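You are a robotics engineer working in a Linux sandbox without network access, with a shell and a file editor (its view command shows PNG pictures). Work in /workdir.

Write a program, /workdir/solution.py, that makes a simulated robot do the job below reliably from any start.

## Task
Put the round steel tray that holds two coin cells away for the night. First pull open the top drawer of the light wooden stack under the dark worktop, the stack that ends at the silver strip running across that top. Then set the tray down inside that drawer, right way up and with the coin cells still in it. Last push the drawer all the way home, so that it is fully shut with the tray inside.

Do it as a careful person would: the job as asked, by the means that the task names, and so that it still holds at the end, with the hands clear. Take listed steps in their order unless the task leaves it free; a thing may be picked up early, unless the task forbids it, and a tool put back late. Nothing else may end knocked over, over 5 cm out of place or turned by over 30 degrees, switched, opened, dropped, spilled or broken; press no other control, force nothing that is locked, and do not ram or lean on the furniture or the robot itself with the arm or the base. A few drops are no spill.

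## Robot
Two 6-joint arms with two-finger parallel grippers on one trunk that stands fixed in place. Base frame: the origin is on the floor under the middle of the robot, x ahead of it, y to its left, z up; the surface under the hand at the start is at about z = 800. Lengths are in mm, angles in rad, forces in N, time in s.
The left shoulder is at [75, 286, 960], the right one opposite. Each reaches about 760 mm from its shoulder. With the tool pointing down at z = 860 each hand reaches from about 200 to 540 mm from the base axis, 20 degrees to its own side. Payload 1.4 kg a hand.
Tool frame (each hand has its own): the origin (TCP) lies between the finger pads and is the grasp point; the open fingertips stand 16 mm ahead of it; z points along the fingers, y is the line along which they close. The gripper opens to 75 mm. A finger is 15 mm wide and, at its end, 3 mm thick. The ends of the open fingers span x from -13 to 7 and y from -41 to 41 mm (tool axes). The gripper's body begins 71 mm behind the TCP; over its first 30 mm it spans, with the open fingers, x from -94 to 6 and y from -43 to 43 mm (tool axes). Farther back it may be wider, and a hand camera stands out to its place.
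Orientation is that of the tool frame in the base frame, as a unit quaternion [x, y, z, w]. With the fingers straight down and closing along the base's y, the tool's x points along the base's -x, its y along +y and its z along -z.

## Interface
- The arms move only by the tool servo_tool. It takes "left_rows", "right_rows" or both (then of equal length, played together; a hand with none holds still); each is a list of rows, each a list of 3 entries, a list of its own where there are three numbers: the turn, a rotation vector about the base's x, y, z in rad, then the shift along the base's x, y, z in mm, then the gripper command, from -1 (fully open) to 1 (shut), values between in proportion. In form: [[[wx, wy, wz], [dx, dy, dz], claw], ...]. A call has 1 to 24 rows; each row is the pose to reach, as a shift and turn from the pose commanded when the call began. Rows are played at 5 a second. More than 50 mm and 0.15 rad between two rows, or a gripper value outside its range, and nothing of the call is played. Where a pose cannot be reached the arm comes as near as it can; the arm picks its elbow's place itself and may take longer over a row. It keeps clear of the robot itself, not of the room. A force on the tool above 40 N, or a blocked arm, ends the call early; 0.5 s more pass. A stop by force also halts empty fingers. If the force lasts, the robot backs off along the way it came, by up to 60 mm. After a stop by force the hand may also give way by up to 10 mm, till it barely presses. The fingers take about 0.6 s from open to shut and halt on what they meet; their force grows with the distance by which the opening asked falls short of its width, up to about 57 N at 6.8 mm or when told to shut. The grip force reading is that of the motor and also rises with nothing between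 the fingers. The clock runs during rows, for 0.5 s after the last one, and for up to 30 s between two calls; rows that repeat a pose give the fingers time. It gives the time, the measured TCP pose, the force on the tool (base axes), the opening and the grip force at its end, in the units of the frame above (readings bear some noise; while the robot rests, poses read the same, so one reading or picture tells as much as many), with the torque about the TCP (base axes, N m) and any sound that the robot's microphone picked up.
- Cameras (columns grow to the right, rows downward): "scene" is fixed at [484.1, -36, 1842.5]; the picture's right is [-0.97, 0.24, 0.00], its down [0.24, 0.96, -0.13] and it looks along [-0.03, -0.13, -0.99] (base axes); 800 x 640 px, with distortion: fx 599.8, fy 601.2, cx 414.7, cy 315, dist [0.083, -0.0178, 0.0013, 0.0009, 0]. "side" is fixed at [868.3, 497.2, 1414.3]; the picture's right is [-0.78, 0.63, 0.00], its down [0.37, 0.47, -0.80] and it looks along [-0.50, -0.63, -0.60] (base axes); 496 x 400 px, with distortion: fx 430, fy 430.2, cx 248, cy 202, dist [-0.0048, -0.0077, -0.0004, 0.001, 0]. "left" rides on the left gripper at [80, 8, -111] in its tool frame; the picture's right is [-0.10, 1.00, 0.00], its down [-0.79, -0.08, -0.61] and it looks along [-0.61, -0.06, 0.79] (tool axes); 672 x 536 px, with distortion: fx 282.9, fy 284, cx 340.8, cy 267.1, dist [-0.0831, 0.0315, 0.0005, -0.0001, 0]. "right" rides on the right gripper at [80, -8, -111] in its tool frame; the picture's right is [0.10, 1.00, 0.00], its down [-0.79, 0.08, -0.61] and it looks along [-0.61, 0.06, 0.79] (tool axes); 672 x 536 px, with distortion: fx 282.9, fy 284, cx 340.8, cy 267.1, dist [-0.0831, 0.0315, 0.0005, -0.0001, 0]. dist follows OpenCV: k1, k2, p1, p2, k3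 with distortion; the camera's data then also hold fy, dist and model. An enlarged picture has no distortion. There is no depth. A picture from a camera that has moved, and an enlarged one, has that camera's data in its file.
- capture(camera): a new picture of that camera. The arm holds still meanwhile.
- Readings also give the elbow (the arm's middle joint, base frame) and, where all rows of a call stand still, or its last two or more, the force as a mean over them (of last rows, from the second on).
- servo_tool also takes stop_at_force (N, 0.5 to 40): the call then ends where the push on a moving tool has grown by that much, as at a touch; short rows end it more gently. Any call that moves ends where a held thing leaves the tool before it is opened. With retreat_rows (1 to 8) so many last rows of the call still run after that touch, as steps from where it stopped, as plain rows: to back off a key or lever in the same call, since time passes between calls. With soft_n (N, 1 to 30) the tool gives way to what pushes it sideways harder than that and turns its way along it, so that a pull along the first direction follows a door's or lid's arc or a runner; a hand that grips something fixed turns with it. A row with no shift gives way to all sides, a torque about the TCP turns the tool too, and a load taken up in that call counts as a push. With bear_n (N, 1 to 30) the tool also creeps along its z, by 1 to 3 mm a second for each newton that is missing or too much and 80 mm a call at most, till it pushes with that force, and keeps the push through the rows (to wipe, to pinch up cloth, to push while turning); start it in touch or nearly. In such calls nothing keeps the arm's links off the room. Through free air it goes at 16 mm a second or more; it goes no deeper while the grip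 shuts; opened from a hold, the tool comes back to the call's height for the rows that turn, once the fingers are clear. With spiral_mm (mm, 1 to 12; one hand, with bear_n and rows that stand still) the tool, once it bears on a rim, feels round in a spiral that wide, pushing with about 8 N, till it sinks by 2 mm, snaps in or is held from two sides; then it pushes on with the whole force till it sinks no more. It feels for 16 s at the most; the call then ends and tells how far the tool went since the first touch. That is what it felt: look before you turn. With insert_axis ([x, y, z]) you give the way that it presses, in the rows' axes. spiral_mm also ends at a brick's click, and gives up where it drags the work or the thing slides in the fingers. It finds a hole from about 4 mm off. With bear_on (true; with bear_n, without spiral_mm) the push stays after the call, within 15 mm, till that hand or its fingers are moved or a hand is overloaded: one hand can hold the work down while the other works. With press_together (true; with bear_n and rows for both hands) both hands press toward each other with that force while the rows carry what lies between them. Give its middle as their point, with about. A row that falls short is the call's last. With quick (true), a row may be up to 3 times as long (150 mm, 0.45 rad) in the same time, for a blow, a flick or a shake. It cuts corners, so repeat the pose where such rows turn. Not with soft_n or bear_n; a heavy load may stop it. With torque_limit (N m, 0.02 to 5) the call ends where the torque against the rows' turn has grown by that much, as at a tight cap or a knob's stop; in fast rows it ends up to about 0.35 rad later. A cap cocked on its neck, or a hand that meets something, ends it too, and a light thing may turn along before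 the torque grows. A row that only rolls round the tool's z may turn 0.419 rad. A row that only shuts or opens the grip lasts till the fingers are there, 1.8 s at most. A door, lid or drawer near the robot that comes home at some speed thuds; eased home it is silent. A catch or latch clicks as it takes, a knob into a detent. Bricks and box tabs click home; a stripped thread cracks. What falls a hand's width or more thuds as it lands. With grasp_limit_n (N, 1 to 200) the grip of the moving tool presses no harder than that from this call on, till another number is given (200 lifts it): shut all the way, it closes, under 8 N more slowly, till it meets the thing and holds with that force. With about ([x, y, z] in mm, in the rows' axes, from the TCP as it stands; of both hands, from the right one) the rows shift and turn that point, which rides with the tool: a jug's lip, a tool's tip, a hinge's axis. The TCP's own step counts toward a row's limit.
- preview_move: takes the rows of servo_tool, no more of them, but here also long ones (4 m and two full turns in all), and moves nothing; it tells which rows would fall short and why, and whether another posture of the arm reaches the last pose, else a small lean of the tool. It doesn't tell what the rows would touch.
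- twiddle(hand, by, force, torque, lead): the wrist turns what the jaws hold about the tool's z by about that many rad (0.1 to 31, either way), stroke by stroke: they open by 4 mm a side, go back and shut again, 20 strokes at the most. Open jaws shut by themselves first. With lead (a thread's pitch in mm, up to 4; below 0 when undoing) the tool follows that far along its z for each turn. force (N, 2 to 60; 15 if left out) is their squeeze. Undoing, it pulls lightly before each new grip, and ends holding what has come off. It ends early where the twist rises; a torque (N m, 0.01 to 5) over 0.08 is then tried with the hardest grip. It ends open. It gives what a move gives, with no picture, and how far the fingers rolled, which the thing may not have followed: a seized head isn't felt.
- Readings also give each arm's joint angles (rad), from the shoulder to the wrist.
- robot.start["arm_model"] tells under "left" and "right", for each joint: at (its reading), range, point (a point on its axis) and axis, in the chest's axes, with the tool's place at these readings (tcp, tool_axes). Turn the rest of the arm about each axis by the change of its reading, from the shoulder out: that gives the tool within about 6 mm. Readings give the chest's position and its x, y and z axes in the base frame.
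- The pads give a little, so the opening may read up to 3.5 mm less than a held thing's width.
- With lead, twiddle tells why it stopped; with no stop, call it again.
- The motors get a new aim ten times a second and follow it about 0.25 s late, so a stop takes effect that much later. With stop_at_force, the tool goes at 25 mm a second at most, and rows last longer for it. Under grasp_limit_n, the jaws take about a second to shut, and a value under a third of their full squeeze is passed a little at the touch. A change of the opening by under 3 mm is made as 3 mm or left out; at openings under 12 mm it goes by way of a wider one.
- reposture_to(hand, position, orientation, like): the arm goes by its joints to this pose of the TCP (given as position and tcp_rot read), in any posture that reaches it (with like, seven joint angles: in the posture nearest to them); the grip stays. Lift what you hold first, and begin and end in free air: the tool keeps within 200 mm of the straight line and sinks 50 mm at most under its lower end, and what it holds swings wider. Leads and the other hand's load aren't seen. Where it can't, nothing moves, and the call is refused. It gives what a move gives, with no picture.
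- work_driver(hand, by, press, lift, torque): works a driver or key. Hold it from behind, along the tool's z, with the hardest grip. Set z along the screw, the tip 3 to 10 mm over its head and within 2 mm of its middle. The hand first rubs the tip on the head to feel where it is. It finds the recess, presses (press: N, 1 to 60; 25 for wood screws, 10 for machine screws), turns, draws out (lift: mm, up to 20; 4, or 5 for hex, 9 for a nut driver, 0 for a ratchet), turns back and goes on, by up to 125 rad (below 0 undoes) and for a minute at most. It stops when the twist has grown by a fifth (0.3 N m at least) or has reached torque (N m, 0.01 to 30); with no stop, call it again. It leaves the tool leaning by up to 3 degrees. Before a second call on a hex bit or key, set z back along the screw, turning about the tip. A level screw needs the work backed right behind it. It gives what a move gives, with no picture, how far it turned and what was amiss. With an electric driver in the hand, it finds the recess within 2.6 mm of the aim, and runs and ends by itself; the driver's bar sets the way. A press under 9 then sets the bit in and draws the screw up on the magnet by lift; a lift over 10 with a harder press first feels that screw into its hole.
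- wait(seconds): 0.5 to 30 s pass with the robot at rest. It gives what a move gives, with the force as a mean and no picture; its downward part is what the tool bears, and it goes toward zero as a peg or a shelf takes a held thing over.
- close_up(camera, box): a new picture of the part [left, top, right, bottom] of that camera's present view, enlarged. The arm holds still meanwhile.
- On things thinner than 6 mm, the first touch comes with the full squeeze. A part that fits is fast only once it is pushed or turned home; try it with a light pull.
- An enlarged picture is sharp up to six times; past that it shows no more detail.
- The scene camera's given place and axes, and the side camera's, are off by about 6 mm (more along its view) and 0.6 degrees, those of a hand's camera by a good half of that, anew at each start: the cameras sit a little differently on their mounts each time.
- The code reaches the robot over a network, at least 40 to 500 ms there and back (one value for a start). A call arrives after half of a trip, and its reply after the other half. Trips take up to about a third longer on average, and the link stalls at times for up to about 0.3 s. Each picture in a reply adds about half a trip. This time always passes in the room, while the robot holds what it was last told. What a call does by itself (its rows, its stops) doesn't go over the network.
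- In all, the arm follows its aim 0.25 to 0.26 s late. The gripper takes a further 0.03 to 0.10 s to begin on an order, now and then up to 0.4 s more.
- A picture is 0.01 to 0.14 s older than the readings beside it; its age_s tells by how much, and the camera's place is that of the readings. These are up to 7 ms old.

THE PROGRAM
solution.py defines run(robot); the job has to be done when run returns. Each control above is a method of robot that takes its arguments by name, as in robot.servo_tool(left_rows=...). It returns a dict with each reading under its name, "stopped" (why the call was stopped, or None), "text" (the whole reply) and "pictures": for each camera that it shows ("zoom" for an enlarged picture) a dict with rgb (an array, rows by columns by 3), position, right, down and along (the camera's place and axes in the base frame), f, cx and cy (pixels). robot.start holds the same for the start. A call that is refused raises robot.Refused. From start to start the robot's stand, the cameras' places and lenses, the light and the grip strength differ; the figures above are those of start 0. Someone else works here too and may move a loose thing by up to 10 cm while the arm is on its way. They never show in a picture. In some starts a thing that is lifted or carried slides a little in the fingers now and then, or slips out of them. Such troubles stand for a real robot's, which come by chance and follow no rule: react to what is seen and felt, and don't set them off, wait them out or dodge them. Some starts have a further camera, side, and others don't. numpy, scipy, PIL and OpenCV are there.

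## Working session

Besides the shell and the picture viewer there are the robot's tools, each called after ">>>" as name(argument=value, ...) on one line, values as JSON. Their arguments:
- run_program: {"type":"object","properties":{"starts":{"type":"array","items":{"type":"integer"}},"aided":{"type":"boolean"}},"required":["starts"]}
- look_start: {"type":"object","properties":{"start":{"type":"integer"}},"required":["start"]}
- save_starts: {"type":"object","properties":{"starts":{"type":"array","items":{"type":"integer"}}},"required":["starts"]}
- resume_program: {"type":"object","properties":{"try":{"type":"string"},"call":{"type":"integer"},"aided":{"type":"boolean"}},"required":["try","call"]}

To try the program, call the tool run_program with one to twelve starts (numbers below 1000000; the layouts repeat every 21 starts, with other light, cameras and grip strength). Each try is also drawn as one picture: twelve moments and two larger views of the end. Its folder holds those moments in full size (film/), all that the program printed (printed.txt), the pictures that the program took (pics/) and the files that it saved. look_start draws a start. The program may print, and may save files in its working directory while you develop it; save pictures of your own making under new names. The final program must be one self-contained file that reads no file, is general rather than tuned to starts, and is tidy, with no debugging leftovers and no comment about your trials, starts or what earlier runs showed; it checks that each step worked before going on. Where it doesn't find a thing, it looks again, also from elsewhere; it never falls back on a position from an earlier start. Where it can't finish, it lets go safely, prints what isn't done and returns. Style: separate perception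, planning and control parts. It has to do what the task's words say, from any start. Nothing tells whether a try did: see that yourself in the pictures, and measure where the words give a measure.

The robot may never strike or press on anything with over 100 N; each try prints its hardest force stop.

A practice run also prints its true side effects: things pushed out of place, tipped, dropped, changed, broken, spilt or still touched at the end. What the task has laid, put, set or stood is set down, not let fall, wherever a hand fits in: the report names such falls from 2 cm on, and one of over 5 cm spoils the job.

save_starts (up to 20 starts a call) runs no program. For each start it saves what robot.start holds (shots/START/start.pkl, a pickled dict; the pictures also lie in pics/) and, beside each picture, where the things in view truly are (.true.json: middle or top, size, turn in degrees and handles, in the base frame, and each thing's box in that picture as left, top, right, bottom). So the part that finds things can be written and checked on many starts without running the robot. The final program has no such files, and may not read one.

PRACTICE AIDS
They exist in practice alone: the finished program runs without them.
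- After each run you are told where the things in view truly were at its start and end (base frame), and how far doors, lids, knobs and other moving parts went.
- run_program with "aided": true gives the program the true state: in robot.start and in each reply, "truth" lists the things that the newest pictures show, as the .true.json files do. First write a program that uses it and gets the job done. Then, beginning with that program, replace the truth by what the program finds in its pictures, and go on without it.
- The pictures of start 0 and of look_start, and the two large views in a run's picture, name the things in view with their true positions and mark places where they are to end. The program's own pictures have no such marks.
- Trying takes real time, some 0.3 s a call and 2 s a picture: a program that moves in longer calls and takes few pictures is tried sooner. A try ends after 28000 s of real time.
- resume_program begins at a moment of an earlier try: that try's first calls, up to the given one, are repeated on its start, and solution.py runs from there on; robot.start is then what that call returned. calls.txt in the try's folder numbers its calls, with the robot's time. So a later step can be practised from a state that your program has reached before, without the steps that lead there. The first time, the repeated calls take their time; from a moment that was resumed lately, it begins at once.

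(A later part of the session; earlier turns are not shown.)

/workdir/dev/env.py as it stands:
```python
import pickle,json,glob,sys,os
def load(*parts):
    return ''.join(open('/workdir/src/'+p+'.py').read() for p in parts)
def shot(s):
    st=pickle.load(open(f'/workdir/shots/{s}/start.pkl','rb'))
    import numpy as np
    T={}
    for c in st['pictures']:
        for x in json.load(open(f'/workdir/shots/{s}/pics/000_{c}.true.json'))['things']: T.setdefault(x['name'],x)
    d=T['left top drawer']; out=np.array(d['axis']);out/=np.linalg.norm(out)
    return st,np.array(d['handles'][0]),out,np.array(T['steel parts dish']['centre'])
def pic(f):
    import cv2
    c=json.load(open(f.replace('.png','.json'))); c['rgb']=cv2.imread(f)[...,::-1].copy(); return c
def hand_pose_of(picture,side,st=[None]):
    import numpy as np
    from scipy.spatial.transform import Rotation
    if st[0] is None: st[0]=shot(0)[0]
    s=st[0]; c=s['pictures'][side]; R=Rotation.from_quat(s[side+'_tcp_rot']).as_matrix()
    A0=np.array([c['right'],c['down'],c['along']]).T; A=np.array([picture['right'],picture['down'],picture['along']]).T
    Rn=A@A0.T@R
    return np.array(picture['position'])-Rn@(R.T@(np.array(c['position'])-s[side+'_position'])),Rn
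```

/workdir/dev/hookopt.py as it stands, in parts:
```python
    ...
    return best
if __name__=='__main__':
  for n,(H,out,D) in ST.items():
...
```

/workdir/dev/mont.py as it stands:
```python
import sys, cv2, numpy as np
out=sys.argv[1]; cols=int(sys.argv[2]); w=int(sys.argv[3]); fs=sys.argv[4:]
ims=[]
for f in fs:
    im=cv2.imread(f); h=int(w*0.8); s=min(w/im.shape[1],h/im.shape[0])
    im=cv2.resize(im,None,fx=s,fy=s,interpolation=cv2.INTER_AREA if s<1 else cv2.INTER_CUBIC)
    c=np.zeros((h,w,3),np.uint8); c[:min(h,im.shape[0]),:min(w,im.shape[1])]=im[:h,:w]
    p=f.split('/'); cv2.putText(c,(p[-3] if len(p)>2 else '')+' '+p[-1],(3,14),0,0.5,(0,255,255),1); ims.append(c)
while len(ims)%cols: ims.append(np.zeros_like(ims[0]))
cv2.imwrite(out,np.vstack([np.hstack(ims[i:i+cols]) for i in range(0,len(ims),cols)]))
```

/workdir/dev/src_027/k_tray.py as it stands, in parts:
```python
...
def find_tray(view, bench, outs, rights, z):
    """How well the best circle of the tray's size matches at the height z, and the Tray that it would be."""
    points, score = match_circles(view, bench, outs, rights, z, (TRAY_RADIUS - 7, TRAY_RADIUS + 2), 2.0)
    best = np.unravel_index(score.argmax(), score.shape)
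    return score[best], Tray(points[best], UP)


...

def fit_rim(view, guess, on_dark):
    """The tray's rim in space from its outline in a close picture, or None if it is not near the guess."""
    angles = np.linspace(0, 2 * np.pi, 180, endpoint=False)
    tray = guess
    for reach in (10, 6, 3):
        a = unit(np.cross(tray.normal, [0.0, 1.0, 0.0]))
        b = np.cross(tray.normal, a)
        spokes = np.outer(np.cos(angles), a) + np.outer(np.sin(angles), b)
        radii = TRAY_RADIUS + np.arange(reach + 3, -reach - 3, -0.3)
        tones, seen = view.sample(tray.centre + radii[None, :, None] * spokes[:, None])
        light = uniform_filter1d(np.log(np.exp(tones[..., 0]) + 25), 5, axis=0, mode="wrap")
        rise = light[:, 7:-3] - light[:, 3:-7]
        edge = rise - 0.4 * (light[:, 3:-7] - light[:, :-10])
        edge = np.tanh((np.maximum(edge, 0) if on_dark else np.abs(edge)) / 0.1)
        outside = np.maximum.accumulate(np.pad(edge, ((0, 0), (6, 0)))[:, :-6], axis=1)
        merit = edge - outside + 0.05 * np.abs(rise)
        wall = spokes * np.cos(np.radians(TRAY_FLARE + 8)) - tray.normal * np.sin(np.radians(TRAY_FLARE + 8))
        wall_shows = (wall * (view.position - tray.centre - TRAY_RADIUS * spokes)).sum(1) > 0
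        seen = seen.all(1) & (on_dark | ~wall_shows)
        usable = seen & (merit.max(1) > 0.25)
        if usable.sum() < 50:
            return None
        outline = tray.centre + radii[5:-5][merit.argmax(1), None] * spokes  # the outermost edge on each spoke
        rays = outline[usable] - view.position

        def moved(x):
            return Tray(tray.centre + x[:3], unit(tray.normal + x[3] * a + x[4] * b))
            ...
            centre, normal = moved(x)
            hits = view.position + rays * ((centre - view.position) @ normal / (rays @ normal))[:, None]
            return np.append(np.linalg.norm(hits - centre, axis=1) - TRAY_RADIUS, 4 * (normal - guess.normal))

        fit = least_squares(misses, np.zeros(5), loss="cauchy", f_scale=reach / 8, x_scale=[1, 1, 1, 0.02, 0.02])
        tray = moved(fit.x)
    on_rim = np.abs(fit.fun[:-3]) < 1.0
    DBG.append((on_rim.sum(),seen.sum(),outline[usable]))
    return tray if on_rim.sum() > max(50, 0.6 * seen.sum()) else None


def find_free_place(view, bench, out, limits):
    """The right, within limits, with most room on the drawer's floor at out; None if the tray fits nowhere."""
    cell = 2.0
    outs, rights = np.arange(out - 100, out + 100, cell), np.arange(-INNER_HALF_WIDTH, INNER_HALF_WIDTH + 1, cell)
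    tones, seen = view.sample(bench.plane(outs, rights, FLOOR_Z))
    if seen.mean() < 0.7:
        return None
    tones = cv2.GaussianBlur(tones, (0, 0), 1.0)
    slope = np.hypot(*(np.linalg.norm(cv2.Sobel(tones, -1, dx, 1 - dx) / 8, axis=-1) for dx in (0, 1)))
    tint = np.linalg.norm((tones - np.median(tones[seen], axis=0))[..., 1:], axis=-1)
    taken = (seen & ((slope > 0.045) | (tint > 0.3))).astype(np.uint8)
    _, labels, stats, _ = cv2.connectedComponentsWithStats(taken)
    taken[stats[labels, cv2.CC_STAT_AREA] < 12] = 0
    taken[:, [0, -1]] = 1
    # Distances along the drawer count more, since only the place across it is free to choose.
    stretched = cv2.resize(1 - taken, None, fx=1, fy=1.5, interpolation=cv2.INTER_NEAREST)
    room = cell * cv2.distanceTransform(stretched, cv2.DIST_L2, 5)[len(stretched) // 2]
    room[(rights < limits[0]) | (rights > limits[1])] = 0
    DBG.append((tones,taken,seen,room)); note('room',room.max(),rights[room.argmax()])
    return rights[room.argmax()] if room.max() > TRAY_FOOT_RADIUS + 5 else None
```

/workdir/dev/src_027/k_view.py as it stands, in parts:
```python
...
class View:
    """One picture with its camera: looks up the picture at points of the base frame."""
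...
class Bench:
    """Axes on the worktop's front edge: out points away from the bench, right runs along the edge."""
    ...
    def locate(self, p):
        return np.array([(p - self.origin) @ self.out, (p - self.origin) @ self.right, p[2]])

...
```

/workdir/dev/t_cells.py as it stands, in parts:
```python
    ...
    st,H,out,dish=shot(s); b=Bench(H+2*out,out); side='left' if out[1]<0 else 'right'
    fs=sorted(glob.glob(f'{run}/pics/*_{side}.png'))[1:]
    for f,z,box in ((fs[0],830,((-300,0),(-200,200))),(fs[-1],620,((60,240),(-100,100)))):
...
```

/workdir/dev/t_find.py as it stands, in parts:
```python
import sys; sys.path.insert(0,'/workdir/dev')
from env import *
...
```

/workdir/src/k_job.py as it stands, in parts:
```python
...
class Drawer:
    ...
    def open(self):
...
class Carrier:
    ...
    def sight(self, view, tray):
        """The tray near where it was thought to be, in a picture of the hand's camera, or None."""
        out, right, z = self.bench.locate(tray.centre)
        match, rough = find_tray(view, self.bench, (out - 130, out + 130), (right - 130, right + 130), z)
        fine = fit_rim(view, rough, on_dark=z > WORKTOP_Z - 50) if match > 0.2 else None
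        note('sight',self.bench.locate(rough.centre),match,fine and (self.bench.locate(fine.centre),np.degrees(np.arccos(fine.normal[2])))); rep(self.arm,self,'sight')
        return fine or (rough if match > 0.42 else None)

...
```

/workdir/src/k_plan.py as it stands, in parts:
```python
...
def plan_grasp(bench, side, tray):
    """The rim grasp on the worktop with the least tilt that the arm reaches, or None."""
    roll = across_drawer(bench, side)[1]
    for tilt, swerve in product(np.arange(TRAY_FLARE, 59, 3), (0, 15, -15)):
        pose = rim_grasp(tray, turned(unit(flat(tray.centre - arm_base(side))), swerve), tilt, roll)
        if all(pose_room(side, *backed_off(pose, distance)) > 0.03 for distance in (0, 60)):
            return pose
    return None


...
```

```bash
cd /workdir/runs; for s in 21 32; do grep -v "feel " 029_start$s/log.txt | cut -c1-190 | sed -n '/candidate/,/prepush/p'; echo; done; grep -h "# count" 029_start{28,35}/log.txt; cd ..; python3 dev/mont.py /tmp/m.png 4 480 $(ls runs/029_start32/pics/*_right.png | tail -8) $(ls runs/029_start28/pics/*_left.png | tail -4)
```

```text
    # candidate [-158.  -46.  830.] 0.6010456
    # room 86.0 19.0
    # sight [-157.   -44.4  830. ] 0.30024728 (([-153.7,  -41.2,  834.3]), (9.492358279896871))
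sight    94.6 aim [-155.4   67.8  938.7] at [-155.3   68.3  934.5] F [ 4.1  5.5 -0.6] gap 40.0 q3 1.44 op 341 [342.4] [([-146, -37, 815], 0)]  
    # sight [-137.7  -17.2  834.3] 0.33761805 None
sight    96.4 aim [-103.1   34.7  871.5] at [-104.5   34.8  871.7] F [-0.1 -0.3  2.9] gap 40.0 q3 1.62 op 341 [342.4] [([-146, -37, 815], 0)]  
    # candidate [-148.  -34.  830.] 0.5523483
    # sight [-159.   -44.4  830. ] 0.38072443 (([-155.3,  -44.3,  832.1]), (9.239946382727618))
sight   107.0 aim [-145.2   79.7  938.7] at [-144.5   80.4  936.2] F [1.7 3.3 1. ] gap 40.0 q3 1.54 op 341 [342.4] [([-146, -37, 815], 0)]  
    # sight [-137.3  -18.3  832.1] 0.35754296 None
sight   108.7 aim [-104.8   31.6  869.2] at [-105.6   33.   869.1] F [0.9 1.6 3.3] gap 40.0 q3 1.61 op 341 [342.4] [([-146, -37, 815], 0)]  
    # candidate [-18. -32. 830.] 0.36704022
    # sight [-137.   -24.4  830. ] 0.3095932 None
sight   126.0 aim [-33.   95.4 938.7] at [-33.6  96.6 936.5] F [-0.7 -2.5  2.1] gap 40.0 q3 1.97 op 341 [342.4] [([-146, -37, 815], 0)]  
    # candidate [-150.  -28.  830.] 0.27030995
    # candidate [-144. -172.  830.] 0.3179361
    # candidate [-188.  -54.  830.] 0.32884327
    # sight [-405.    11.6  830. ] 0.24315207 None
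sight   150.3 aim [-175.3   65.3  927.4] at [-175.3   64.   927.9] F [ 0.9  1.8 -0.9] gap 40.0 q3 1.52 op 341 [342.4] [([-146, -37, 815], 0)]  
    ! right 158.9  | ['right hand out of reach, approached as far as the arm can: row 13 (row 13: joint 6 at its end (1 is at the shoulder); short by 6.0 mm and 0.035 rad)']
    # sight [ 22.2 147.  620. ] 0.16927174 None
sight   158.9 aim [  69.7  286.5 1004.3] at [  69.7  286.5 1004.3] F [-3.4 -0.6  2.1] gap 40.0 q3 1.88 op 341 [342.4] [([-146, -37, 815], 0)]  
    ! right 160.6  | ['right hand out of reach, approached as far as the arm can: row 1 (row 1: joint 6 at its end (1 is at the shoulder); short by 19.0 mm and 0.087 rad)']
    # sight [ 24.2 147.  620. ] 0.1745526 None
sight   160.6 aim [  69.9  286.5 1004.2] at [  69.9  286.5 1004.2] F [-2.3 -1.   1.7] gap 40.0 q3 1.88 op 341 [342.4] [([-146, -37, 815], 0)]  
    ! right 162.2  | ['right hand out of reach, approached as far as the arm can: row 1 (row 1: joint 6 at its end (1 is at the shoulder); short by 14.0 mm and 0.105 rad)']
    # sight [ 26.2 147.  620. ] 0.15619497 None
sight   162.2 aim [  70.6  286.2 1004.4] at [  70.6  286.2 1004.4] F [-2.5 -1.4  1.1] gap 40.0 q3 1.88 op 341 [342.4] [([-146, -37, 815], 0)]  
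    # candidate [-158.  -46.  830.] 0.5996988
    # sight [-159.   -46.4  830. ] 0.3017152 (([-153.2,  -39.9,  836.6]), (11.534111185036608))
sight   170.4 aim [-155.4   67.8  938.7] at [-154.3   66.6  937.7] F [ 6.5  7.3 -1. ] gap 40.0 q3 1.43 op 341 [342.4] [([-146, -37, 815], 0)]  
    # sight [-147.2  -27.9  836.6] 0.34871048 (([-147.4,  -28.1,  840.8]), (8.80343432252978))
sight   172.1 aim [-103.    36.   872.3] at [-103.7   34.7  872.6] F [-0.6 -0.4  2.4] gap 40.0 q3 1.62 op 341 [342.4] [([-146, -37, 815], 0)]  
    # sight [-147.4  -24.1  840.8] 0.28975883 (([-149. ,  -28.2,  840. ]), (9.821900258920122))
sight   173.7 aim [-106.3   31.7  862.7] at [-104.6   33.6  859.4] F [ 0.3  3.3 -3.6] gap 40.0 q3 1.60 op 341 [342.4] [([-146, -37, 815], 0)]  
at rim  176.3 aim [-121.8   13.8  832.1] at [-120.1   14.1  832.8] F [3.5 4.8 2.3] gap 40.0 q3 1.49 op 341 [342.4] [([-146, -37, 815], 0)]  
closed  178.8 aim [-121.8   13.8  832.1] at [-118.6   16.   827.6] F [3.2 4.  1.7] gap 3.9 q3 1.48 op 341 [342.4] [([-143, -36, 822], 15)]  
lift    180.4 aim [-118.6   16.   862.6] at [-118.3   14.8  862.1] F [-1.5 -1.6 -5.8] gap 3.9 q3 1.48 op 341 [342.4] [([-143, -36, 855], 16)]  
    # held (([ 3.7,  1.8, -6.3]), ([ 4.9, -1.4,  0.7]))
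over    185.1 aim [147.2  69.5 872. ] at [146.9  68.2 871.9] F [-1.1 -1.5 -4.6] gap 3.9 q3 1.95 op 341 [342.4] [([153, 17, 848], 5)]  
down    190.7 aim [147.2  69.5 654. ] at [148.   68.  654.6] F [1.5 4.2 2.1] gap 3.9 q3 2.04 op 341 [342.4] [([153, 17, 631], 5)]  
    # held (([ 3.4,  2.1, -4.7]), ([ 5.6, -1.2,  0.6]))
rest    196.9 aim [147.4  71.7 622. ] at [147.   63.2 629. ] F [1.8 2.3 4.8] gap 3.9 q3 2.00 op 341 [342.4] [([151, 11, 607], 4)]  
unload  197.9 aim [147.   63.2 627. ] at [148.9  61.9 630.9] F [ 0.1  2.6 -1.6] gap 3.9 q3 1.97 op 341 [342.4] [([151, 11, 607], 5)]  
open    199.2 aim [147.   63.2 627. ] at [148.7  62.  630.7] F [0.9 0.5 0.3] gap 31.9 q3 1.97 op 341 [342.4] [([152, 12, 605], 0)]  
away    200.6 aim [148.7  73.3 658.5] at [149.7  73.1 658.9] F [-0.1 -2.6 -4.4] gap 31.9 q3 2.06 op 341 [342.4] [([152, 12, 605], 0)]  
    # sight [154.2   9.  630. ] 0.53374577 (([151.8,  11.6, 634.9]), (4.391606615404144))
sight   202.9 aim [147.2  69.5 729. ] at [147.6  69.2 729.9] F [-0.8 -1.8 -2.8] gap 31.9 q3 2.09 op 341 [342.4] [([152, 12, 605], 0)]  
    # count 2 [np.float32(0.5014533), np.float32(0.25513005)]
    # cells 1 [np.float32(0.5014533), np.float32(0.25513005)]
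over    207.5 aim [147.3 -20.9 874.2] at [146.7 -20.1 871.9] F [-0.3 -1.6 -2.4] gap 31.9 q3 1.46 op 341 [342.4] [([152, 12, 605], 0)]  
    # sight [164.2   5.  630. ] 0.63002354 (([164. ,   4.4, 632. ]), (2.7529078568004293))
sight   209.5 aim [147.2 -20.5 799. ] at [146.5 -21.7 799.4] F [0.3 1.6 2.1] gap 31.9 q3 1.58 op 341 [342.4] [([152, 12, 605], 0)]  
    # count 1 [np.float32(0.50331914), np.float32(0.09181212)]
    # cells 1 [np.float32(0.50331914), np.float32(0.09181212)]
over    214.3 aim [146.9 132.5 869.6] at [147.1 130.  871.9] F [-0.5 -3.7 -0.3] gap 31.9 q3 2.22 op 341 [342.4] [([152, 12, 605], 0)]  
    # sight [150.2   7.  630. ] 0.57908416 None
sight   215.5 aim [147.2 129.5 839. ] at [147.8 128.1 838.3] F [0.8 0.  2.6] gap 31.9 q3 2.27 op 341 [342.4] [([152, 12, 605], 0)]  
    # count 2 [np.float32(0.45181984), np.float32(0.2964564)]
    # cells 1 [np.float32(0.45181984), np.float32(0.2964564)]
prepush 229.9 aim [ 351.5 -150.   704.7] at [ 351.8 -149.1  703.3] F [ 2.3 -0.2  3.2] gap 0.0 q3 2.25 op 341 [342.4] []  

    # candidate [-158.  -46.  830.] 0.6436008
    # room 84.0 19.0
    # sight [-171.  -26.  830.] 0.6437078 (([-169.7,  -25.7,  828.1]), (1.9664882207932188))
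sight   102.6 aim [-163.6   75.   938.7] at [-163.    73.4  935.1] F [2.  3.5 0.5] gap 40.0 q3 1.72 op 340 [342.9] [([-167, -38, 815], 0)]  
    # sight [-167.7  -25.7  828.1] 0.5664254 (([-171.6,  -34.1,  819.3]), (3.6189774602040994))
sight   106.1 aim [-121.6   50.9  871.7] at [-121.2   53.9  869.1] F [2.2 4.2 0.9] gap 40.0 q3 1.87 op 340 [342.9] [([-167, -38, 815], 0)]  
    # sight [-173.6  -42.1  819.3] 0.487353 (([-172.3,  -38.6,  822.4]), (1.073185383521055))
sight   109.0 aim [-134.4   27.7  844.4] at [-134.8   29.8  841.9] F [1.8 4.5 2. ] gap 40.0 q3 1.76 op 340 [342.9] [([-167, -38, 815], 0)]  
at rim  113.2 aim [-148.4    2.3  827.2] at [-147.9    3.4  824.9] F [3.3 6.4 1. ] gap 40.0 q3 1.61 op 340 [342.9] [([-167, -38, 815], 0)]  
closed  116.0 aim [-148.4    2.3  827.2] at [-144.2    9.2  814.9] F [1.3 0.9 1.4] gap 3.7 q3 1.61 op 340 [342.9] [([-166, -37, 824], 18)]  
lift    117.7 aim [-144.2    9.2  849.9] at [-144.2    7.7  852.2] F [-2.2 -4.  -4.5] gap 3.7 q3 1.63 op 340 [342.9] [([-166, -37, 863], 21)]  
    # held (([ 2.9,  0.4, -1.9]), ([-0.7, -0.7,  0.3]))
over    123.5 aim [144.9  69.6 852.8] at [145.5  68.8 853.2] F [ 0.1  2.9 -1.6] gap 3.3 q3 2.03 op 340 [342.9] [([159, 15, 843], 0)]  
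down    127.9 aim [146.3  69.5 636.4] at [146.9  70.4 636.9] F [1. 2. 0.] gap 3.7 q3 2.06 op 340 [342.9] [([158, 16, 625], 0)]  
    # held (([ 2.6, -3.5,  2.6]), ([ 0.5, -3.8,  1.6]))
rest    133.8 aim [146.3  71.1 608.4] at [146.8  70.  616.2] F [ 1.5  8.7 11.4] gap 3.3 q3 2.02 op 340 [342.9] [([158, 16, 605], 0)]  
unload  134.8 aim [146.8  70.  614.2] at [146.9  70.3 616.6] F [ 0.1  0.1 -3. ] gap 3.3 q3 2.02 op 340 [342.8] [([158, 16, 605], 0)]  
open    136.2 aim [146.8  70.  614.2] at [147.2  70.4 616.5] F [ 0.5  0.5 -1.5] gap 31.4 q3 2.02 op 340 [342.8] [([158, 16, 605], 0)]  
away    137.6 aim [147.2  81.7 644.3] at [147.5  83.6 644.9] F [ 0.1 -1.6 -4.2] gap 31.4 q3 2.13 op 340 [342.8] [([158, 16, 605], 0)]  
    # sight [147.3  19.  612.4] 0.48675334 (([148.1,  19.4, 617.6]), (2.232783052659144))
sight   140.0 aim [146.3  69.5 711.4] at [146.   70.8 711.4] F [ 1.6 -1.7 -3.4] gap 31.4 q3 2.13 op 340 [342.8] [([158, 16, 605], 0)]  
    # count 2 [np.float32(0.5139838), np.float32(0.3313641)]
    # cells 1 [np.float32(0.5139838), np.float32(0.3313641)]
over    145.1 aim [145.  -23.  857.2] at [146.  -21.3 855.1] F [ 0.7  6.5 -0.6] gap 31.4 q3 1.53 op 340 [342.8] [([158, 16, 605], 0)]  
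    # sight [149.3  21.  612.4] 0.60867506 (([146.9,  19.6, 623. ]), (3.5403304563352016))
sight   147.1 aim [146.3 -20.5 781.4] at [147.  -20.9 781.8] F [-0.1  0.7  2.4] gap 31.4 q3 1.64 op 340 [342.8] [([158, 16, 605], 0)]  
    # count 2 [np.float32(0.47968343), np.float32(0.20851055)]
    # cells 1 [np.float32(0.47968343), np.float32(0.20851055)]
over    153.1 aim [147.  129.7 855.1] at [146.6 132.3 854.5] F [-0.6 -4.2 -2.2] gap 31.4 q3 2.29 op 340 [342.8] [([158, 16, 605], 0)]  
    # sight [147.3  27.  612.4] 0.4875878 None
sight   154.3 aim [146.3 129.5 821.4] at [146.  130.2 820.6] F [0.8 0.  1.8] gap 31.4 q3 2.34 op 340 [342.8] [([158, 16, 605], 0)]  
    # count 2 [np.float32(0.4611414), np.float32(0.36904672)]
    # cells 1 [np.float32(0.4611414), np.float32(0.36904672)]
prepush 168.9 aim [ 349.5 -150.   715.8] at [ 349.1 -150.9  714.7] F [2.7 0.4 3.6] gap 0.0 q3 2.36 op 340 [342.8] []  

    # count 1 [np.float32(0.3447569), np.float32(0.06337589)]
    # count 2 [np.float32(0.37691224), np.float32(0.18155876)]
    # count 0 [(np.int64(130), np.int64(180), ([[ 463.8,  -84. ,  598. ],
    # count 0 [(np.int64(83), np.int64(148), ([[ 444.6,  -82.1,  640.9],
    # count 2 [np.float32(0.41344115), np.float32(0.20748001)]
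    # count 0 [(np.int64(102), np.int64(180), ([[ 443.4,  -75.7,  628.7],
```

View /tmp/m.png

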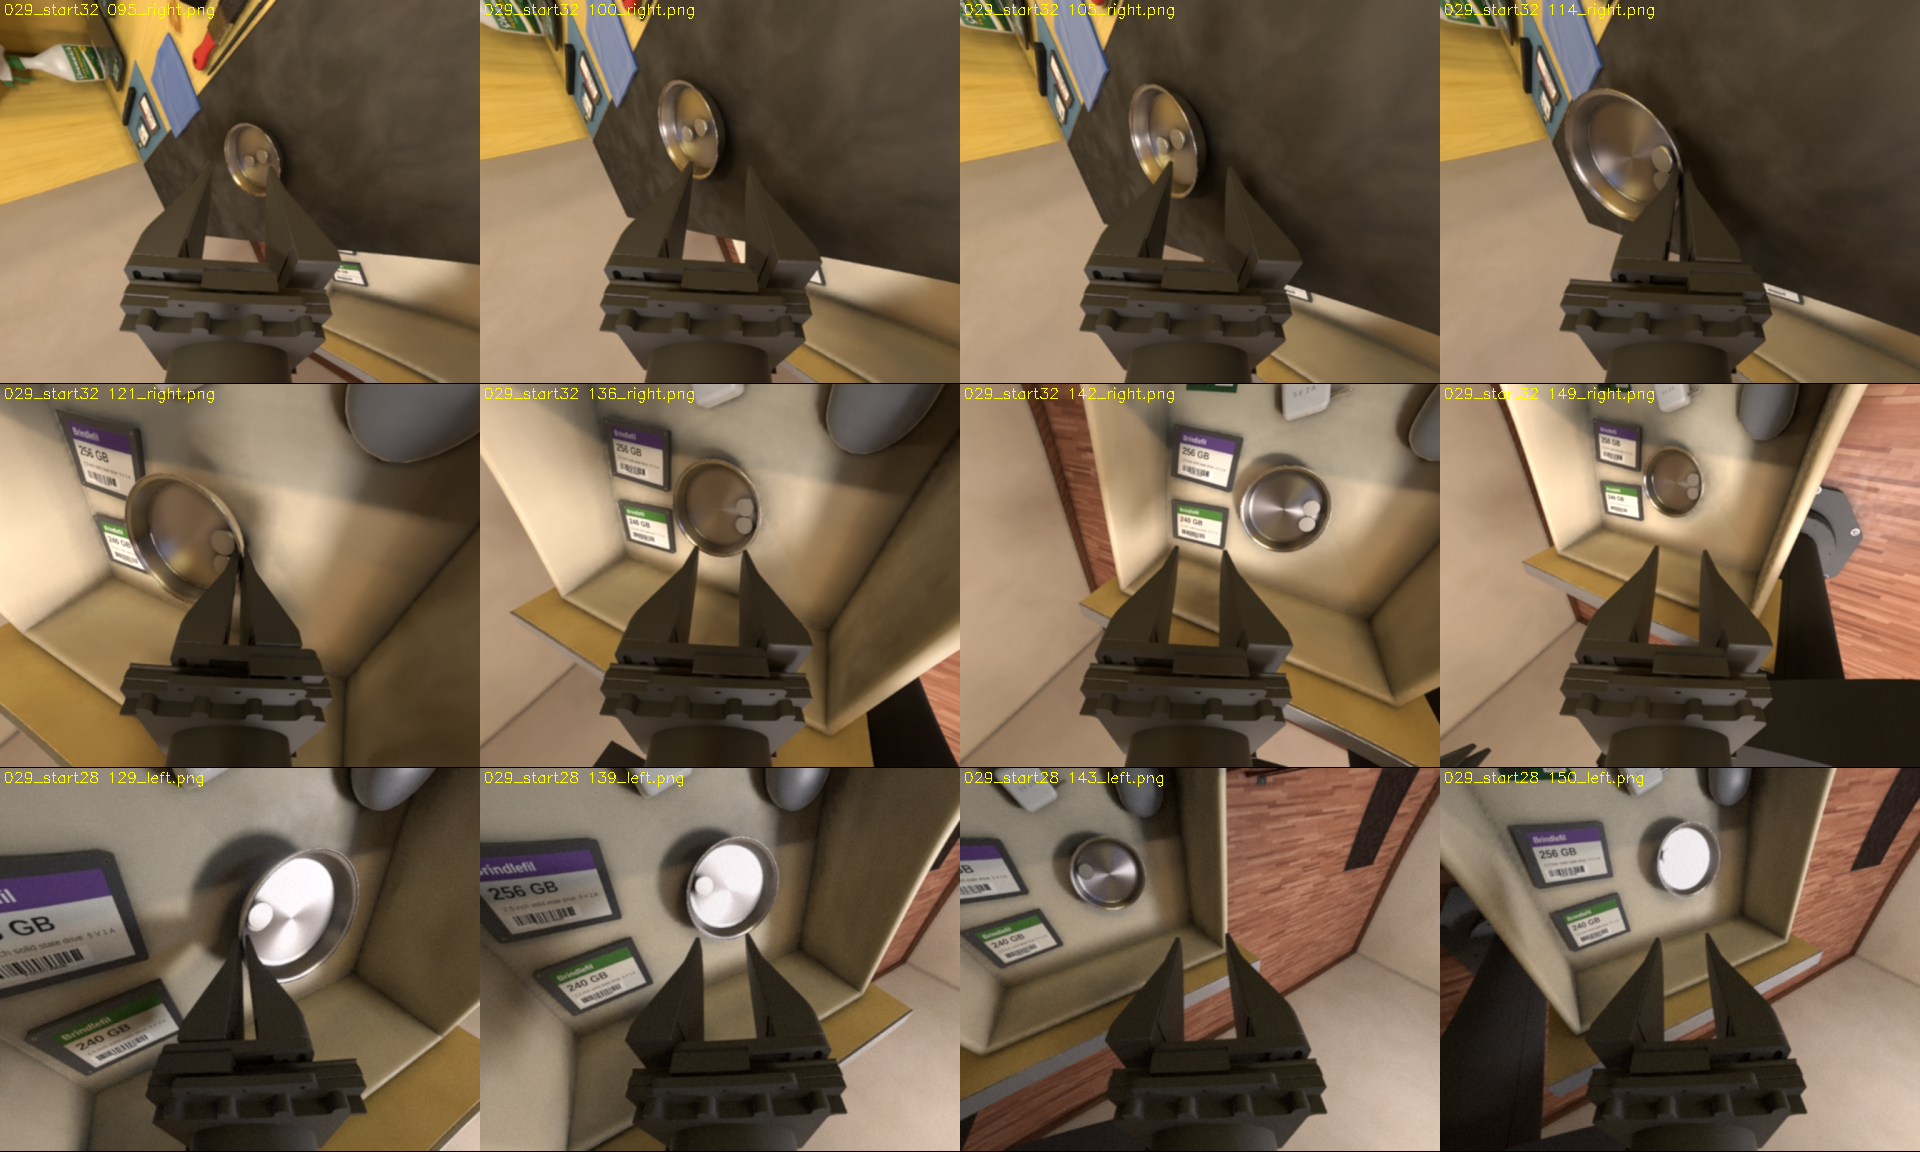

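```bash
cd /workdir; grep "# sight" runs/028_start21/log.txt; ls runs/029_start21/pics/*_right.png | tr '\n' ' '; python3 dev/mont.py /tmp/m.png 3 640 $(ls runs/029_start21/pics/*_right.png | sed -n '2,4p') $(ls runs/028_start21/pics/*_right.png | sed -n '2,4p'); grep -h "# sight" runs/02[5-8]*/log.txt | awk '{ if ($0 ~ /None/) n++; else k++ } END {print k, n}'
```

```text
    # sight [-150.  -40.  830.] 0.48279142 (([-151.1,  -32.6,  845.1]), (5.952608200067861))
    # sight [-155.1  -26.6  845.1] 0.5803915 (([-153.5,  -29.6,  842. ]), (5.233990378712372))
    # sight [-153.5  -25.6  842. ] 0.54477715 (([-153.2,  -29. ,  841.7]), (4.937288048824916))
    # sight [145.9   7.  631.7] 0.5572046 (([144.9,   8.1, 633.6]), (4.523407316939232))
runs/029_start21/pics/000_right.png runs/029_start21/pics/091_right.png runs/029_start21/pics/094_right.png runs/029_start21/pics/100_right.png runs/029_start21/pics/103_right.png runs/029_start21/pics/112_right.png runs/029_start21/pics/116_right.png runs/029_start21/pics/123_right.png runs/029_start21/pics/127_right.png runs/029_start21/pics/132_right.png runs/029_start21/pics/135_right.png runs/029_start21/pics/138_right.png runs/029_start21/pics/142_right.png runs/029_start21/pics/144_right.png runs/029_start21/pics/147_right.png runs/029_start21/pics/154_right.png runs/029_start21/pics/162_right.png runs/029_start21/pics/177_right.png runs/029_start21/pics/183_right.png runs/029_start21/pics/188_right.png 153 16
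```

View /tmp/m.png

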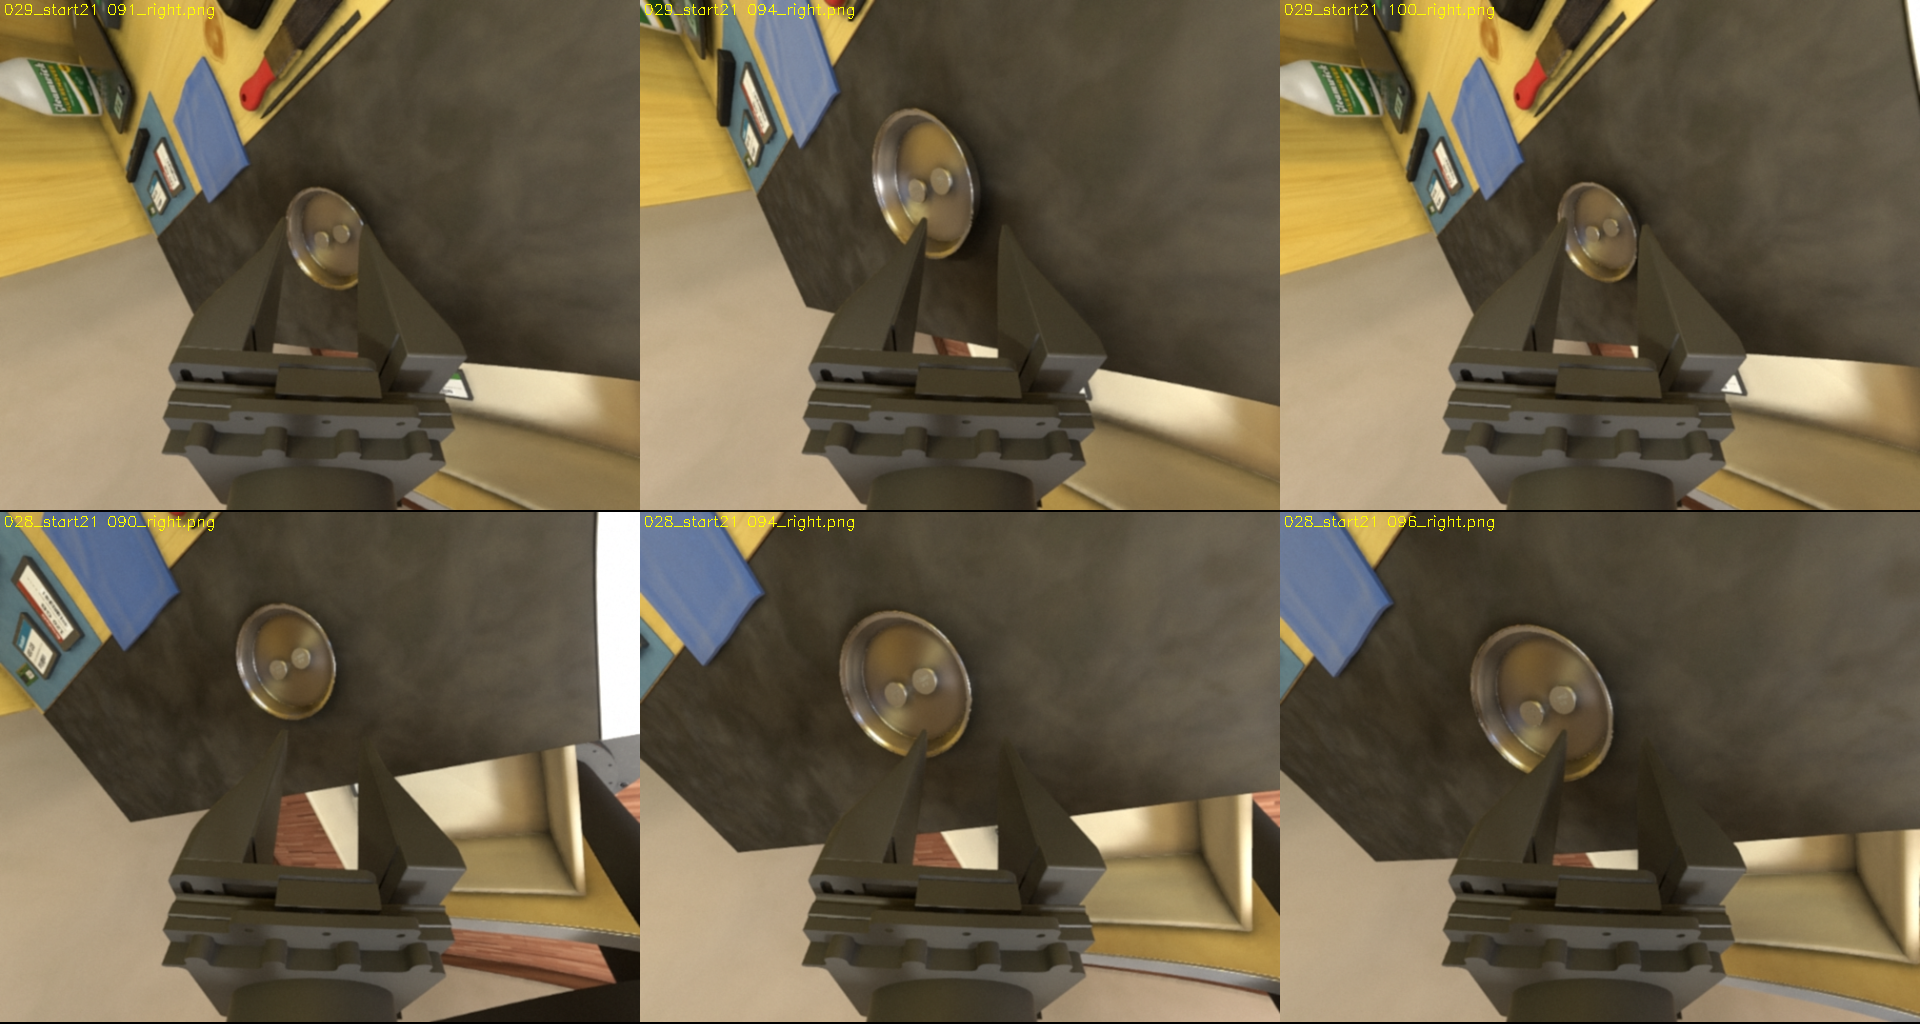

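```bash
cd /workdir; cat > dev/t_steep.py <<'E'
import sys,time; sys.path.insert(0,'/workdir/dev')
from env import *
DBG=[]
def note(*a): pass
src=load('k_tray')
exec(load('head','k_const','k_kin','k_view','k_lip')+src)
exec(src[src.index('def fit_rim'):src.index('def find_free_place')].replace('def fit_rim','def fit_rim2').replace('(on_dark | ~wall_shows)','~wall_shows').replace('TRAY_FLARE + 8','TRAY_FLARE + 18'))
np.set_printoptions(precision=1,suppress=True,linewidth=200)
for s in (21,28,35,32):
    run=f'runs/029_start{s}'
    st,H,out,dish=shot(s); b=Bench(H-10*out,out); side='left' if out[1]<0 else 'right'
    print(s,b.locate(dish))
    for f in sorted(glob.glob(f'{run}/pics/*_{side}.png'))[1:]:
        P=pic(f); p,R=hand_pose_of(P,side)
        if p[2]>960 or b.locate(p)[0]>0: continue
        v=View(P,(p,R),40); o,r,_=b.locate(dish); t0=time.time()
        res=[find_tray(v,b,(o-130,o+130),(r-130,r+130),z) for z in (815,830,845,860)]
        dt=time.time()-t0
        sc,t=max(res,key=lambda x:x[0])
        o=''
        for fit in (fit_rim,fit_rim2):
            g=fit(v,t,True); o+=' | '+('None' if g is None else '%s %.1f'%(b.locate(g.centre),np.degrees(np.arccos(g.normal[2]))))+' %d/%d'%DBG[-1][:2]
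        print(f[-13:],'%.0f'%p[2],' '.join('%.2f'%x[0] for x in res),b.locate(t.centre),o,'%.2f'%dt)
E
python3 dev/t_steep.py
```

```text
21 [-147.7  -48.8  815. ]
091_right.png 935 0.35 0.30 0.28 0.33 [-157.7  -72.8  815. ]  | None 57/96 | [-154.6  -49.2  836.4] 10.9 52/83 0.07
094_right.png 872 0.41 0.37 0.43 0.44 [-141.7  -16.8  860. ]  | [-148.8  -39.6  840.6] 9.0 105/152 | [-148.7  -40.2  843. ] 6.5 121/150 0.07
100_right.png 937 0.36 0.37 0.35 0.39 [-153.7  -28.8  860. ]  | [-152.9  -43.8  851.2] 6.6 94/100 | [-152.9  -43.6  851.3] 6.6 95/100 0.07
103_right.png 870 0.41 0.37 0.42 0.43 [-139.7  -16.8  860. ]  | [-148.8  -39.3  840.5] 9.0 104/151 | [-148.8  -39.3  840.5] 9.0 106/151 0.07
112_right.png 937 0.27 0.31 0.38 0.46 [-141.7  -22.8  860. ]  | [-149.8  -37.8  846.1] 6.5 177/180 | [-149.8  -37.8  846.1] 6.5 164/167 0.07
127_right.png 929 0.28 0.34 0.41 0.45 [-149.7  -40.8  860. ]  | [-150.   -37.2  856.7] 5.9 86/88 | [-150.   -37.2  856.7] 5.9 86/88 0.07
142_right.png 939 0.32 0.29 0.28 0.34 [-149.7  -28.8  860. ]  | [-152.5  -46.5  851. ] 7.4 90/90 | [-152.5  -46.5  851. ] 7.4 90/90 0.07
144_right.png 873 0.40 0.37 0.43 0.44 [-139.7  -18.8  860. ]  | [-149.1  -39.2  841.3] 8.8 106/152 | [-149.   -40.2  843.2] 6.7 121/151 0.07
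147_right.png 860 0.35 0.40 0.35 0.44 [-141.7  -16.8  860. ]  | [-149.7  -38.9  844.2] 6.5 112/144 | [-149.7  -38.7  844.4] 6.3 119/144 0.07
154_right.png 863 0.14 0.14 0.17 0.20 [-143.7  -42.8  860. ]  | None 119/144 | None 119/144 0.07
28 [-147.7  -48.8  815. ]
/103_left.png 937 0.68 0.55 0.56 0.50 [-153.7  -60.8  815. ]  | [-152.6  -63.9  824.5] 4.8 151/152 | [-152.6  -63.9  824.5] 4.8 151/152 0.07
/107_left.png 870 0.54 0.32 0.38 0.26 [-153.7  -62.8  815. ]  | [-154.5  -60.3  814.5] 3.2 123/157 | [-154.5  -60.3  814.5] 3.3 94/124 0.08
/111_left.png 842 0.52 0.34 0.28 0.22 [-153.7  -56.8  815. ]  | [-154.3  -55.6  815. ] 3.3 122/147 | [-154.2  -55.9  815.6] 3.7 84/109 0.07
/121_left.png 845 0.23 0.19 0.25 0.36 [-151.7  -76.8  860. ]  | None 84/109 | None 84/109 0.07
35 [-147.7  -48.8  815. ]
/108_left.png 940 0.57 0.56 0.57 0.68 [-147.7  -52.8  860. ]  | [-148.   -48.8  857.1] 4.9 178/180 | [-148.   -48.8  857.1] 4.9 178/180 0.07
/111_left.png 873 0.36 0.54 0.33 0.51 [-151.7  -38.8  830. ]  | None 87/154 | None 63/111 0.07
/114_left.png 852 0.33 0.54 0.30 0.52 [-149.7  -40.8  830. ]  | None 83/146 | None 54/107 0.08
/121_left.png 877 0.32 0.19 0.28 0.31 [-171.7   43.2  815. ]  | [-154.5  -18.4  861.2] 10.6 90/142 | [-157.1  -10.9  852.6] 6.5 72/104 0.08
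32 [-147.7  -48.8  815. ]
095_right.png 936 0.43 0.65 0.58 0.47 [-149.7  -34.8  830. ]  | [-149.9  -36.3  827.8] 2.0 92/134 | [-149.9  -36.3  827.8] 2.0 92/134 0.08
100_right.png 869 0.41 0.55 0.46 0.32 [-147.7  -32.8  830. ]  | [-151.7  -44.7  819.3] 3.6 97/154 | [-151.3  -46.9  822. ] 0.7 115/119 0.08
105_right.png 842 0.38 0.49 0.37 0.25 [-149.7  -34.8  830. ]  | [-153.3  -47.5  818.5] 4.0 92/149 | [-152.4  -49.   822.4] 1.0 111/111 0.08
114_right.png 853 0.10 0.17 0.30 0.27 [-273.7 -110.8  845. ]  | None 44/139 | None 44/139 0.07
```

```bash
cd /workdir; cat > dev/t_sight.py <<'E'
import sys,time,re as _re; sys.path.insert(0,'/workdir/dev')
from env import *
DBG=[]
def note(*a): pass
src=load('k_tray')
exec(load('head','k_const','k_kin','k_view','k_lip')+src)
fs=src[src.index('def fit_rim'):src.index('def find_free_place')].replace('return tray if on_rim.sum() > max(50, 0.6 * seen.sum()) else None','return on_rim.sum(),seen.sum(),tray').replace('return None','return 0,1,tray')
exec(fs.replace('def fit_rim','def fitA'))
exec(fs.replace('def fit_rim','def fitB').replace('(on_dark | ~wall_shows)','~wall_shows').replace('TRAY_FLARE + 8','TRAY_FLARE + 18'))
exec(fs.replace('def fit_rim','def fitC').replace('(on_dark | ~wall_shows)','~wall_shows').replace('TRAY_FLARE + 8','TRAY_FLARE + 13'))
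np.set_printoptions(precision=1,suppress=True,linewidth=200)
from multiprocessing import Pool
def job(run):
    s=int(run.split('start')[1]); rows=[]
    L=[l for l in open(run+'/log.txt')]
    st,H,out,dish=shot(s); b=Bench(H-10*out,out); side='left' if out[1]<0 else 'right'
    calls={l.split()[1]:int(l.split()[0]) for l in open(run+'/calls.txt') if 'servo' in l}
    files=sorted(glob.glob(f'{run}/pics/*_{side}.png'))[1:]
    for l in L:
        if l.startswith('sight') and '([' in l:
            t=l.split()[1]; n=calls.get(t)
            if n is None: continue
            f=[f for f in files if int(os.path.basename(f)[:3])>n]
            if not f: continue
            f=f[0]; true=np.array(eval(l[l.index('[(['):].split(']  ')[0].split(')]')[0]+')]')[0][0],float)
            P=pic(f); p,R=hand_pose_of(P,side); gap=float(l.split('gap')[1].split()[0]); v=View(P,(p,R),gap)
            indrawer=gap<36; z=625 if indrawer else 835; present=(true[2]<700)==indrawer
            o,r=(150,15) if indrawer else true[:2]
            cand=[find_tray(v,b,(o-130,o+130),(r-130,r+130),z+d) for d in (0,-15,15,30)]
            res={}
            for fit in (fitA,fitB,fitC):
                res[fit.__name__]=[(lambda n,m,t:(int(n),int(m),b.locate(t.centre),np.degrees(np.arccos(t.normal[2]))))(*fit(v,t,not indrawer)) for sc,t in cand]
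            rows.append((f,indrawer,present,true,[c[0] for c in cand],res))
    return rows
if __name__=='__main__':
    runs=[r for r in sorted(glob.glob('runs/02[5-9]_start*')) if os.path.exists(r+'/log.txt')]
    with Pool(4) as p: R=sum(p.map(job,runs),[])
    pickle.dump(R,open('/tmp/sight.pkl','wb')); print(len(R))
E
nproc; time python3 dev/t_sight.py; python3 - <<'E'
import pickle,numpy as np
np.set_printoptions(precision=2,suppress=True,linewidth=200)
R=pickle.load(open('/tmp/sight.pkl','rb'))
for name in ('fitA','fitB','fitC'):
  for multi in (0,1):
    for dr in (False,True):
        q=[];bad=[];fp=[]
        for f,ind,pres,true,sc,res in R:
            if ind!=dr: continue
            c=res[name] if multi else res[name][:1]
            c=[x if s>0.2 else (0,1,x[2],x[3]) for x,s in zip(c,sc)]
            best=max(c,key=lambda x:x[0]/max(x[1],83)); Q=best[0]/max(best[1],83)
            (q if pres else fp).append(Q)
            if pres and Q>0.6: bad.append(best[3])
        print(name,multi,dr,len(q),'low',np.sort(q)[:8],'median %.2f'%np.median(q),'false',np.sort(fp)[-3:],'tilts',np.sort(bad)[-4:])
E
```

```text
2multiprocessing.pool.RemoteTraceback: 
"""
Traceback (most recent call last):
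  File "/workdir/dev/t_sight.py", line 25, in job
    f=f[0]; true=np.array(eval(l[l.index('[(['):].split(']  ')[0].split(')]')[0]+')]')[0][0],float)
                          ~~~~^^^^^^^^^^^^^^^^^^^^^^^^^^^^^^^^^^^^^^^^^^^^^^^^^^^^^^^^
  File "<string>", line 1
    [([-160, -41, 815], 0))]
                          ^
SyntaxError: closing parenthesis ')' does not match opening parenthesis '['
"""

The above exception was the direct cause of the following exception:

Traceback (most recent call last):
  File "/workdir/dev/t_sight.py", line 37, in <module>
    with Pool(4) as p: R=sum(p.map(job,runs),[])
                             ~~~~~^^^^^^^^^^
  File "<string>", line 1
    [([-160, -41, 815], 0))]
                          ^
SyntaxError: closing parenthesis ')' does not match opening parenthesis '['

real	0m0.966s
user	0m0.775s
sys	0m0.188s
Traceback (most recent call last):
  File "<stdin>", line 3, in <module>
FileNotFoundError: [Errno 2] No such file or directory: '/tmp/sight.pkl'
```

```bash
cd /workdir; python3 - <<'E'
p='dev/t_sight.py'; s=open(p).read()
a=s.index("true=np.array(eval"); b=s.index("\n",a)
s=s[:a]+"true=np.array(_re.search(r'\\[\\(\\[(.*?)\\]',l)[1].split(','),float)"+s[b:]
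s=s.replace('Pool(4)','Pool(2)')
open(p,'w').write(s)
E
cat > dev/t_sight2.py <<'E'
import pickle,numpy as np
np.set_printoptions(precision=2,suppress=True,linewidth=200)
R=pickle.load(open('/tmp/sight.pkl','rb'))
for name in ('fitA','fitB','fitC'):
  for multi in (0,1):
    for dr in (False,True):
        q=[];bad=[];fp=[]
        for f,ind,pres,true,sc,res in R:
            if ind!=dr: continue
            c=res[name] if multi else res[name][:1]
            c=[x if s>0.2 else (0,1,x[2],x[3]) for x,s in zip(c,sc)]
            best=max(c,key=lambda x:x[0]/max(x[1],83)); Q=best[0]/max(best[1],83)
            (q if pres else fp).append(Q)
            if pres and Q>0.6: bad.append(best[3])
        print(name,multi,dr,len(q),'low',np.sort(q)[:8],'median %.2f'%np.median(q),'false',np.sort(fp)[-3:],'tilts',np.sort(bad)[-4:])
E
time python3 dev/t_sight.py; python3 dev/t_sight2.py
```

```text
202
fitA 0 False 141 low [0. 0. 0. 0. 0. 0. 0. 0.] median 1.00 false [] tilts [10. 10. 10. 10.]
fitA 0 True 49 low [0. 0. 0. 0. 0. 0. 0. 0.] median 0.00 false [0. 0. 0.] tilts [ 6.27  6.27  9.89 17.15]
fitA 1 False 141 low [0. 0. 0. 0. 0. 0. 0. 0.] median 1.00 false [] tilts [6.63 6.63 6.63 8.83]
fitA 1 True 49 low [0. 0. 0. 0. 0. 0. 0. 0.] median 0.63 false [0. 0. 0.] tilts [10.28 17.15 26.31 55.77]
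fitB 0 False 141 low [0. 0. 0. 0. 0. 0. 0. 0.] median 1.00 false [] tilts [6.34 8.62 8.62 8.62]
fitB 0 True 49 low [0. 0. 0. 0. 0. 0. 0. 0.] median 0.00 false [0. 0. 0.] tilts [6.42 8.85 8.85 9.89]
fitB 1 False 141 low [0. 0. 0. 0. 0. 0. 0. 0.] median 1.00 false [] tilts [6.77 6.77 6.77 6.77]
fitB 1 True 49 low [0. 0. 0. 0. 0. 0. 0. 0.] median 0.63 false [0. 0. 0.] tilts [ 8.85  8.85 10.28 26.31]
fitC 0 False 141 low [0. 0. 0. 0. 0. 0. 0. 0.] median 1.00 false [] tilts [5.96 5.96 5.96 6.09]
fitC 0 True 49 low [0. 0. 0. 0. 0. 0. 0. 0.] median 0.00 false [0. 0. 0.] tilts [ 8.85  8.85  9.89 16.73]
fitC 1 False 141 low [0. 0. 0. 0. 0. 0. 0. 0.] median 1.00 false [] tilts [6.79 6.8  6.8  6.8 ]
fitC 1 True 49 low [0. 0. 0. 0. 0. 0. 0. 0.] median 0.63 false [0. 0. 0.] tilts [ 8.85 10.28 16.73 26.31]
real	0m31.913s
user	0m55.338s
sys	0m0.518s
```

```bash
cd /workdir; python3 - <<'E'
p='dev/t_sight.py'; s=open(p).read()
a=s.index("    for l in L:"); b=s.index("true=np.array(_re")
s=s[:a]+"""    L=[l for l in L[[i for i,l in enumerate(L) if 'candidate' in l or i==len(L)-1][0]:] if l.startswith('sight') or '# held' in l]
    files=[f for f in files if hand_pose_of(pic(f),side)[0][2]<1020]
    if len(L)!=len(files): print('skip',run,len(L),len(files)); return []
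    for l,f in zip(L,files):
        if l.startswith('sight'):
            """+s[b:]
open(p,'w').write(s)
E
time python3 dev/t_sight.py; python3 dev/t_sight2.py
```

```text
202
fitA 0 False 141 low [0.   0.   0.   0.   0.38 0.49 0.51 0.54] median 1.00 false [] tilts [ 8.77  8.83  9.06 10.  ]
fitA 0 True 49 low [0.36 0.39 0.4  0.42 0.43 0.46 0.47 0.52] median 0.76 false [0.26 0.33 0.39] tilts [11.87 14.22 15.98 20.92]
fitA 1 False 141 low [0.   0.   0.   0.64 0.66 0.69 0.72 0.75] median 1.00 false [] tilts [ 8.68  8.83  9.36 12.5 ]
fitA 1 True 49 low [0.44 0.56 0.58 0.59 0.61 0.62 0.63 0.64] median 0.77 false [0.33 0.35 0.39] tilts [15.98 20.5  24.06 28.26]
fitB 0 False 141 low [0.   0.   0.   0.   0.37 0.37 0.51 0.52] median 1.00 false [] tilts [ 6.71  8.62 11.76 12.57]
fitB 0 True 49 low [0.36 0.39 0.4  0.42 0.43 0.45 0.47 0.52] median 0.76 false [0.26 0.32 0.37] tilts [11.87 14.22 15.98 20.92]
fitB 1 False 141 low [0.   0.   0.   0.64 0.66 0.72 0.75 0.76] median 1.00 false [] tilts [ 6.71  6.77  7.44 12.5 ]
fitB 1 True 49 low [0.46 0.56 0.58 0.59 0.61 0.62 0.63 0.64] median 0.77 false [0.36 0.37 0.42] tilts [15.98 20.5  24.06 28.26]
fitC 0 False 141 low [0.   0.   0.   0.   0.   0.   0.32 0.41] median 1.00 false [] tilts [5.96 6.09 6.19 6.22]
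fitC 0 True 49 low [0.36 0.39 0.4  0.42 0.43 0.45 0.47 0.52] median 0.76 false [0.28 0.31 0.31] tilts [11.87 14.22 15.98 20.92]
fitC 1 False 141 low [0.   0.   0.   0.64 0.75 0.75 0.75 0.79] median 1.00 false [] tilts [ 6.79  6.8   7.37 12.2 ]
fitC 1 True 49 low [0.46 0.56 0.58 0.59 0.61 0.62 0.63 0.64] median 0.77 false [0.3  0.31 0.36] tilts [15.98 20.5  24.06 28.26]
real	0m34.535s
user	0m59.556s
sys	0m0.488s
```

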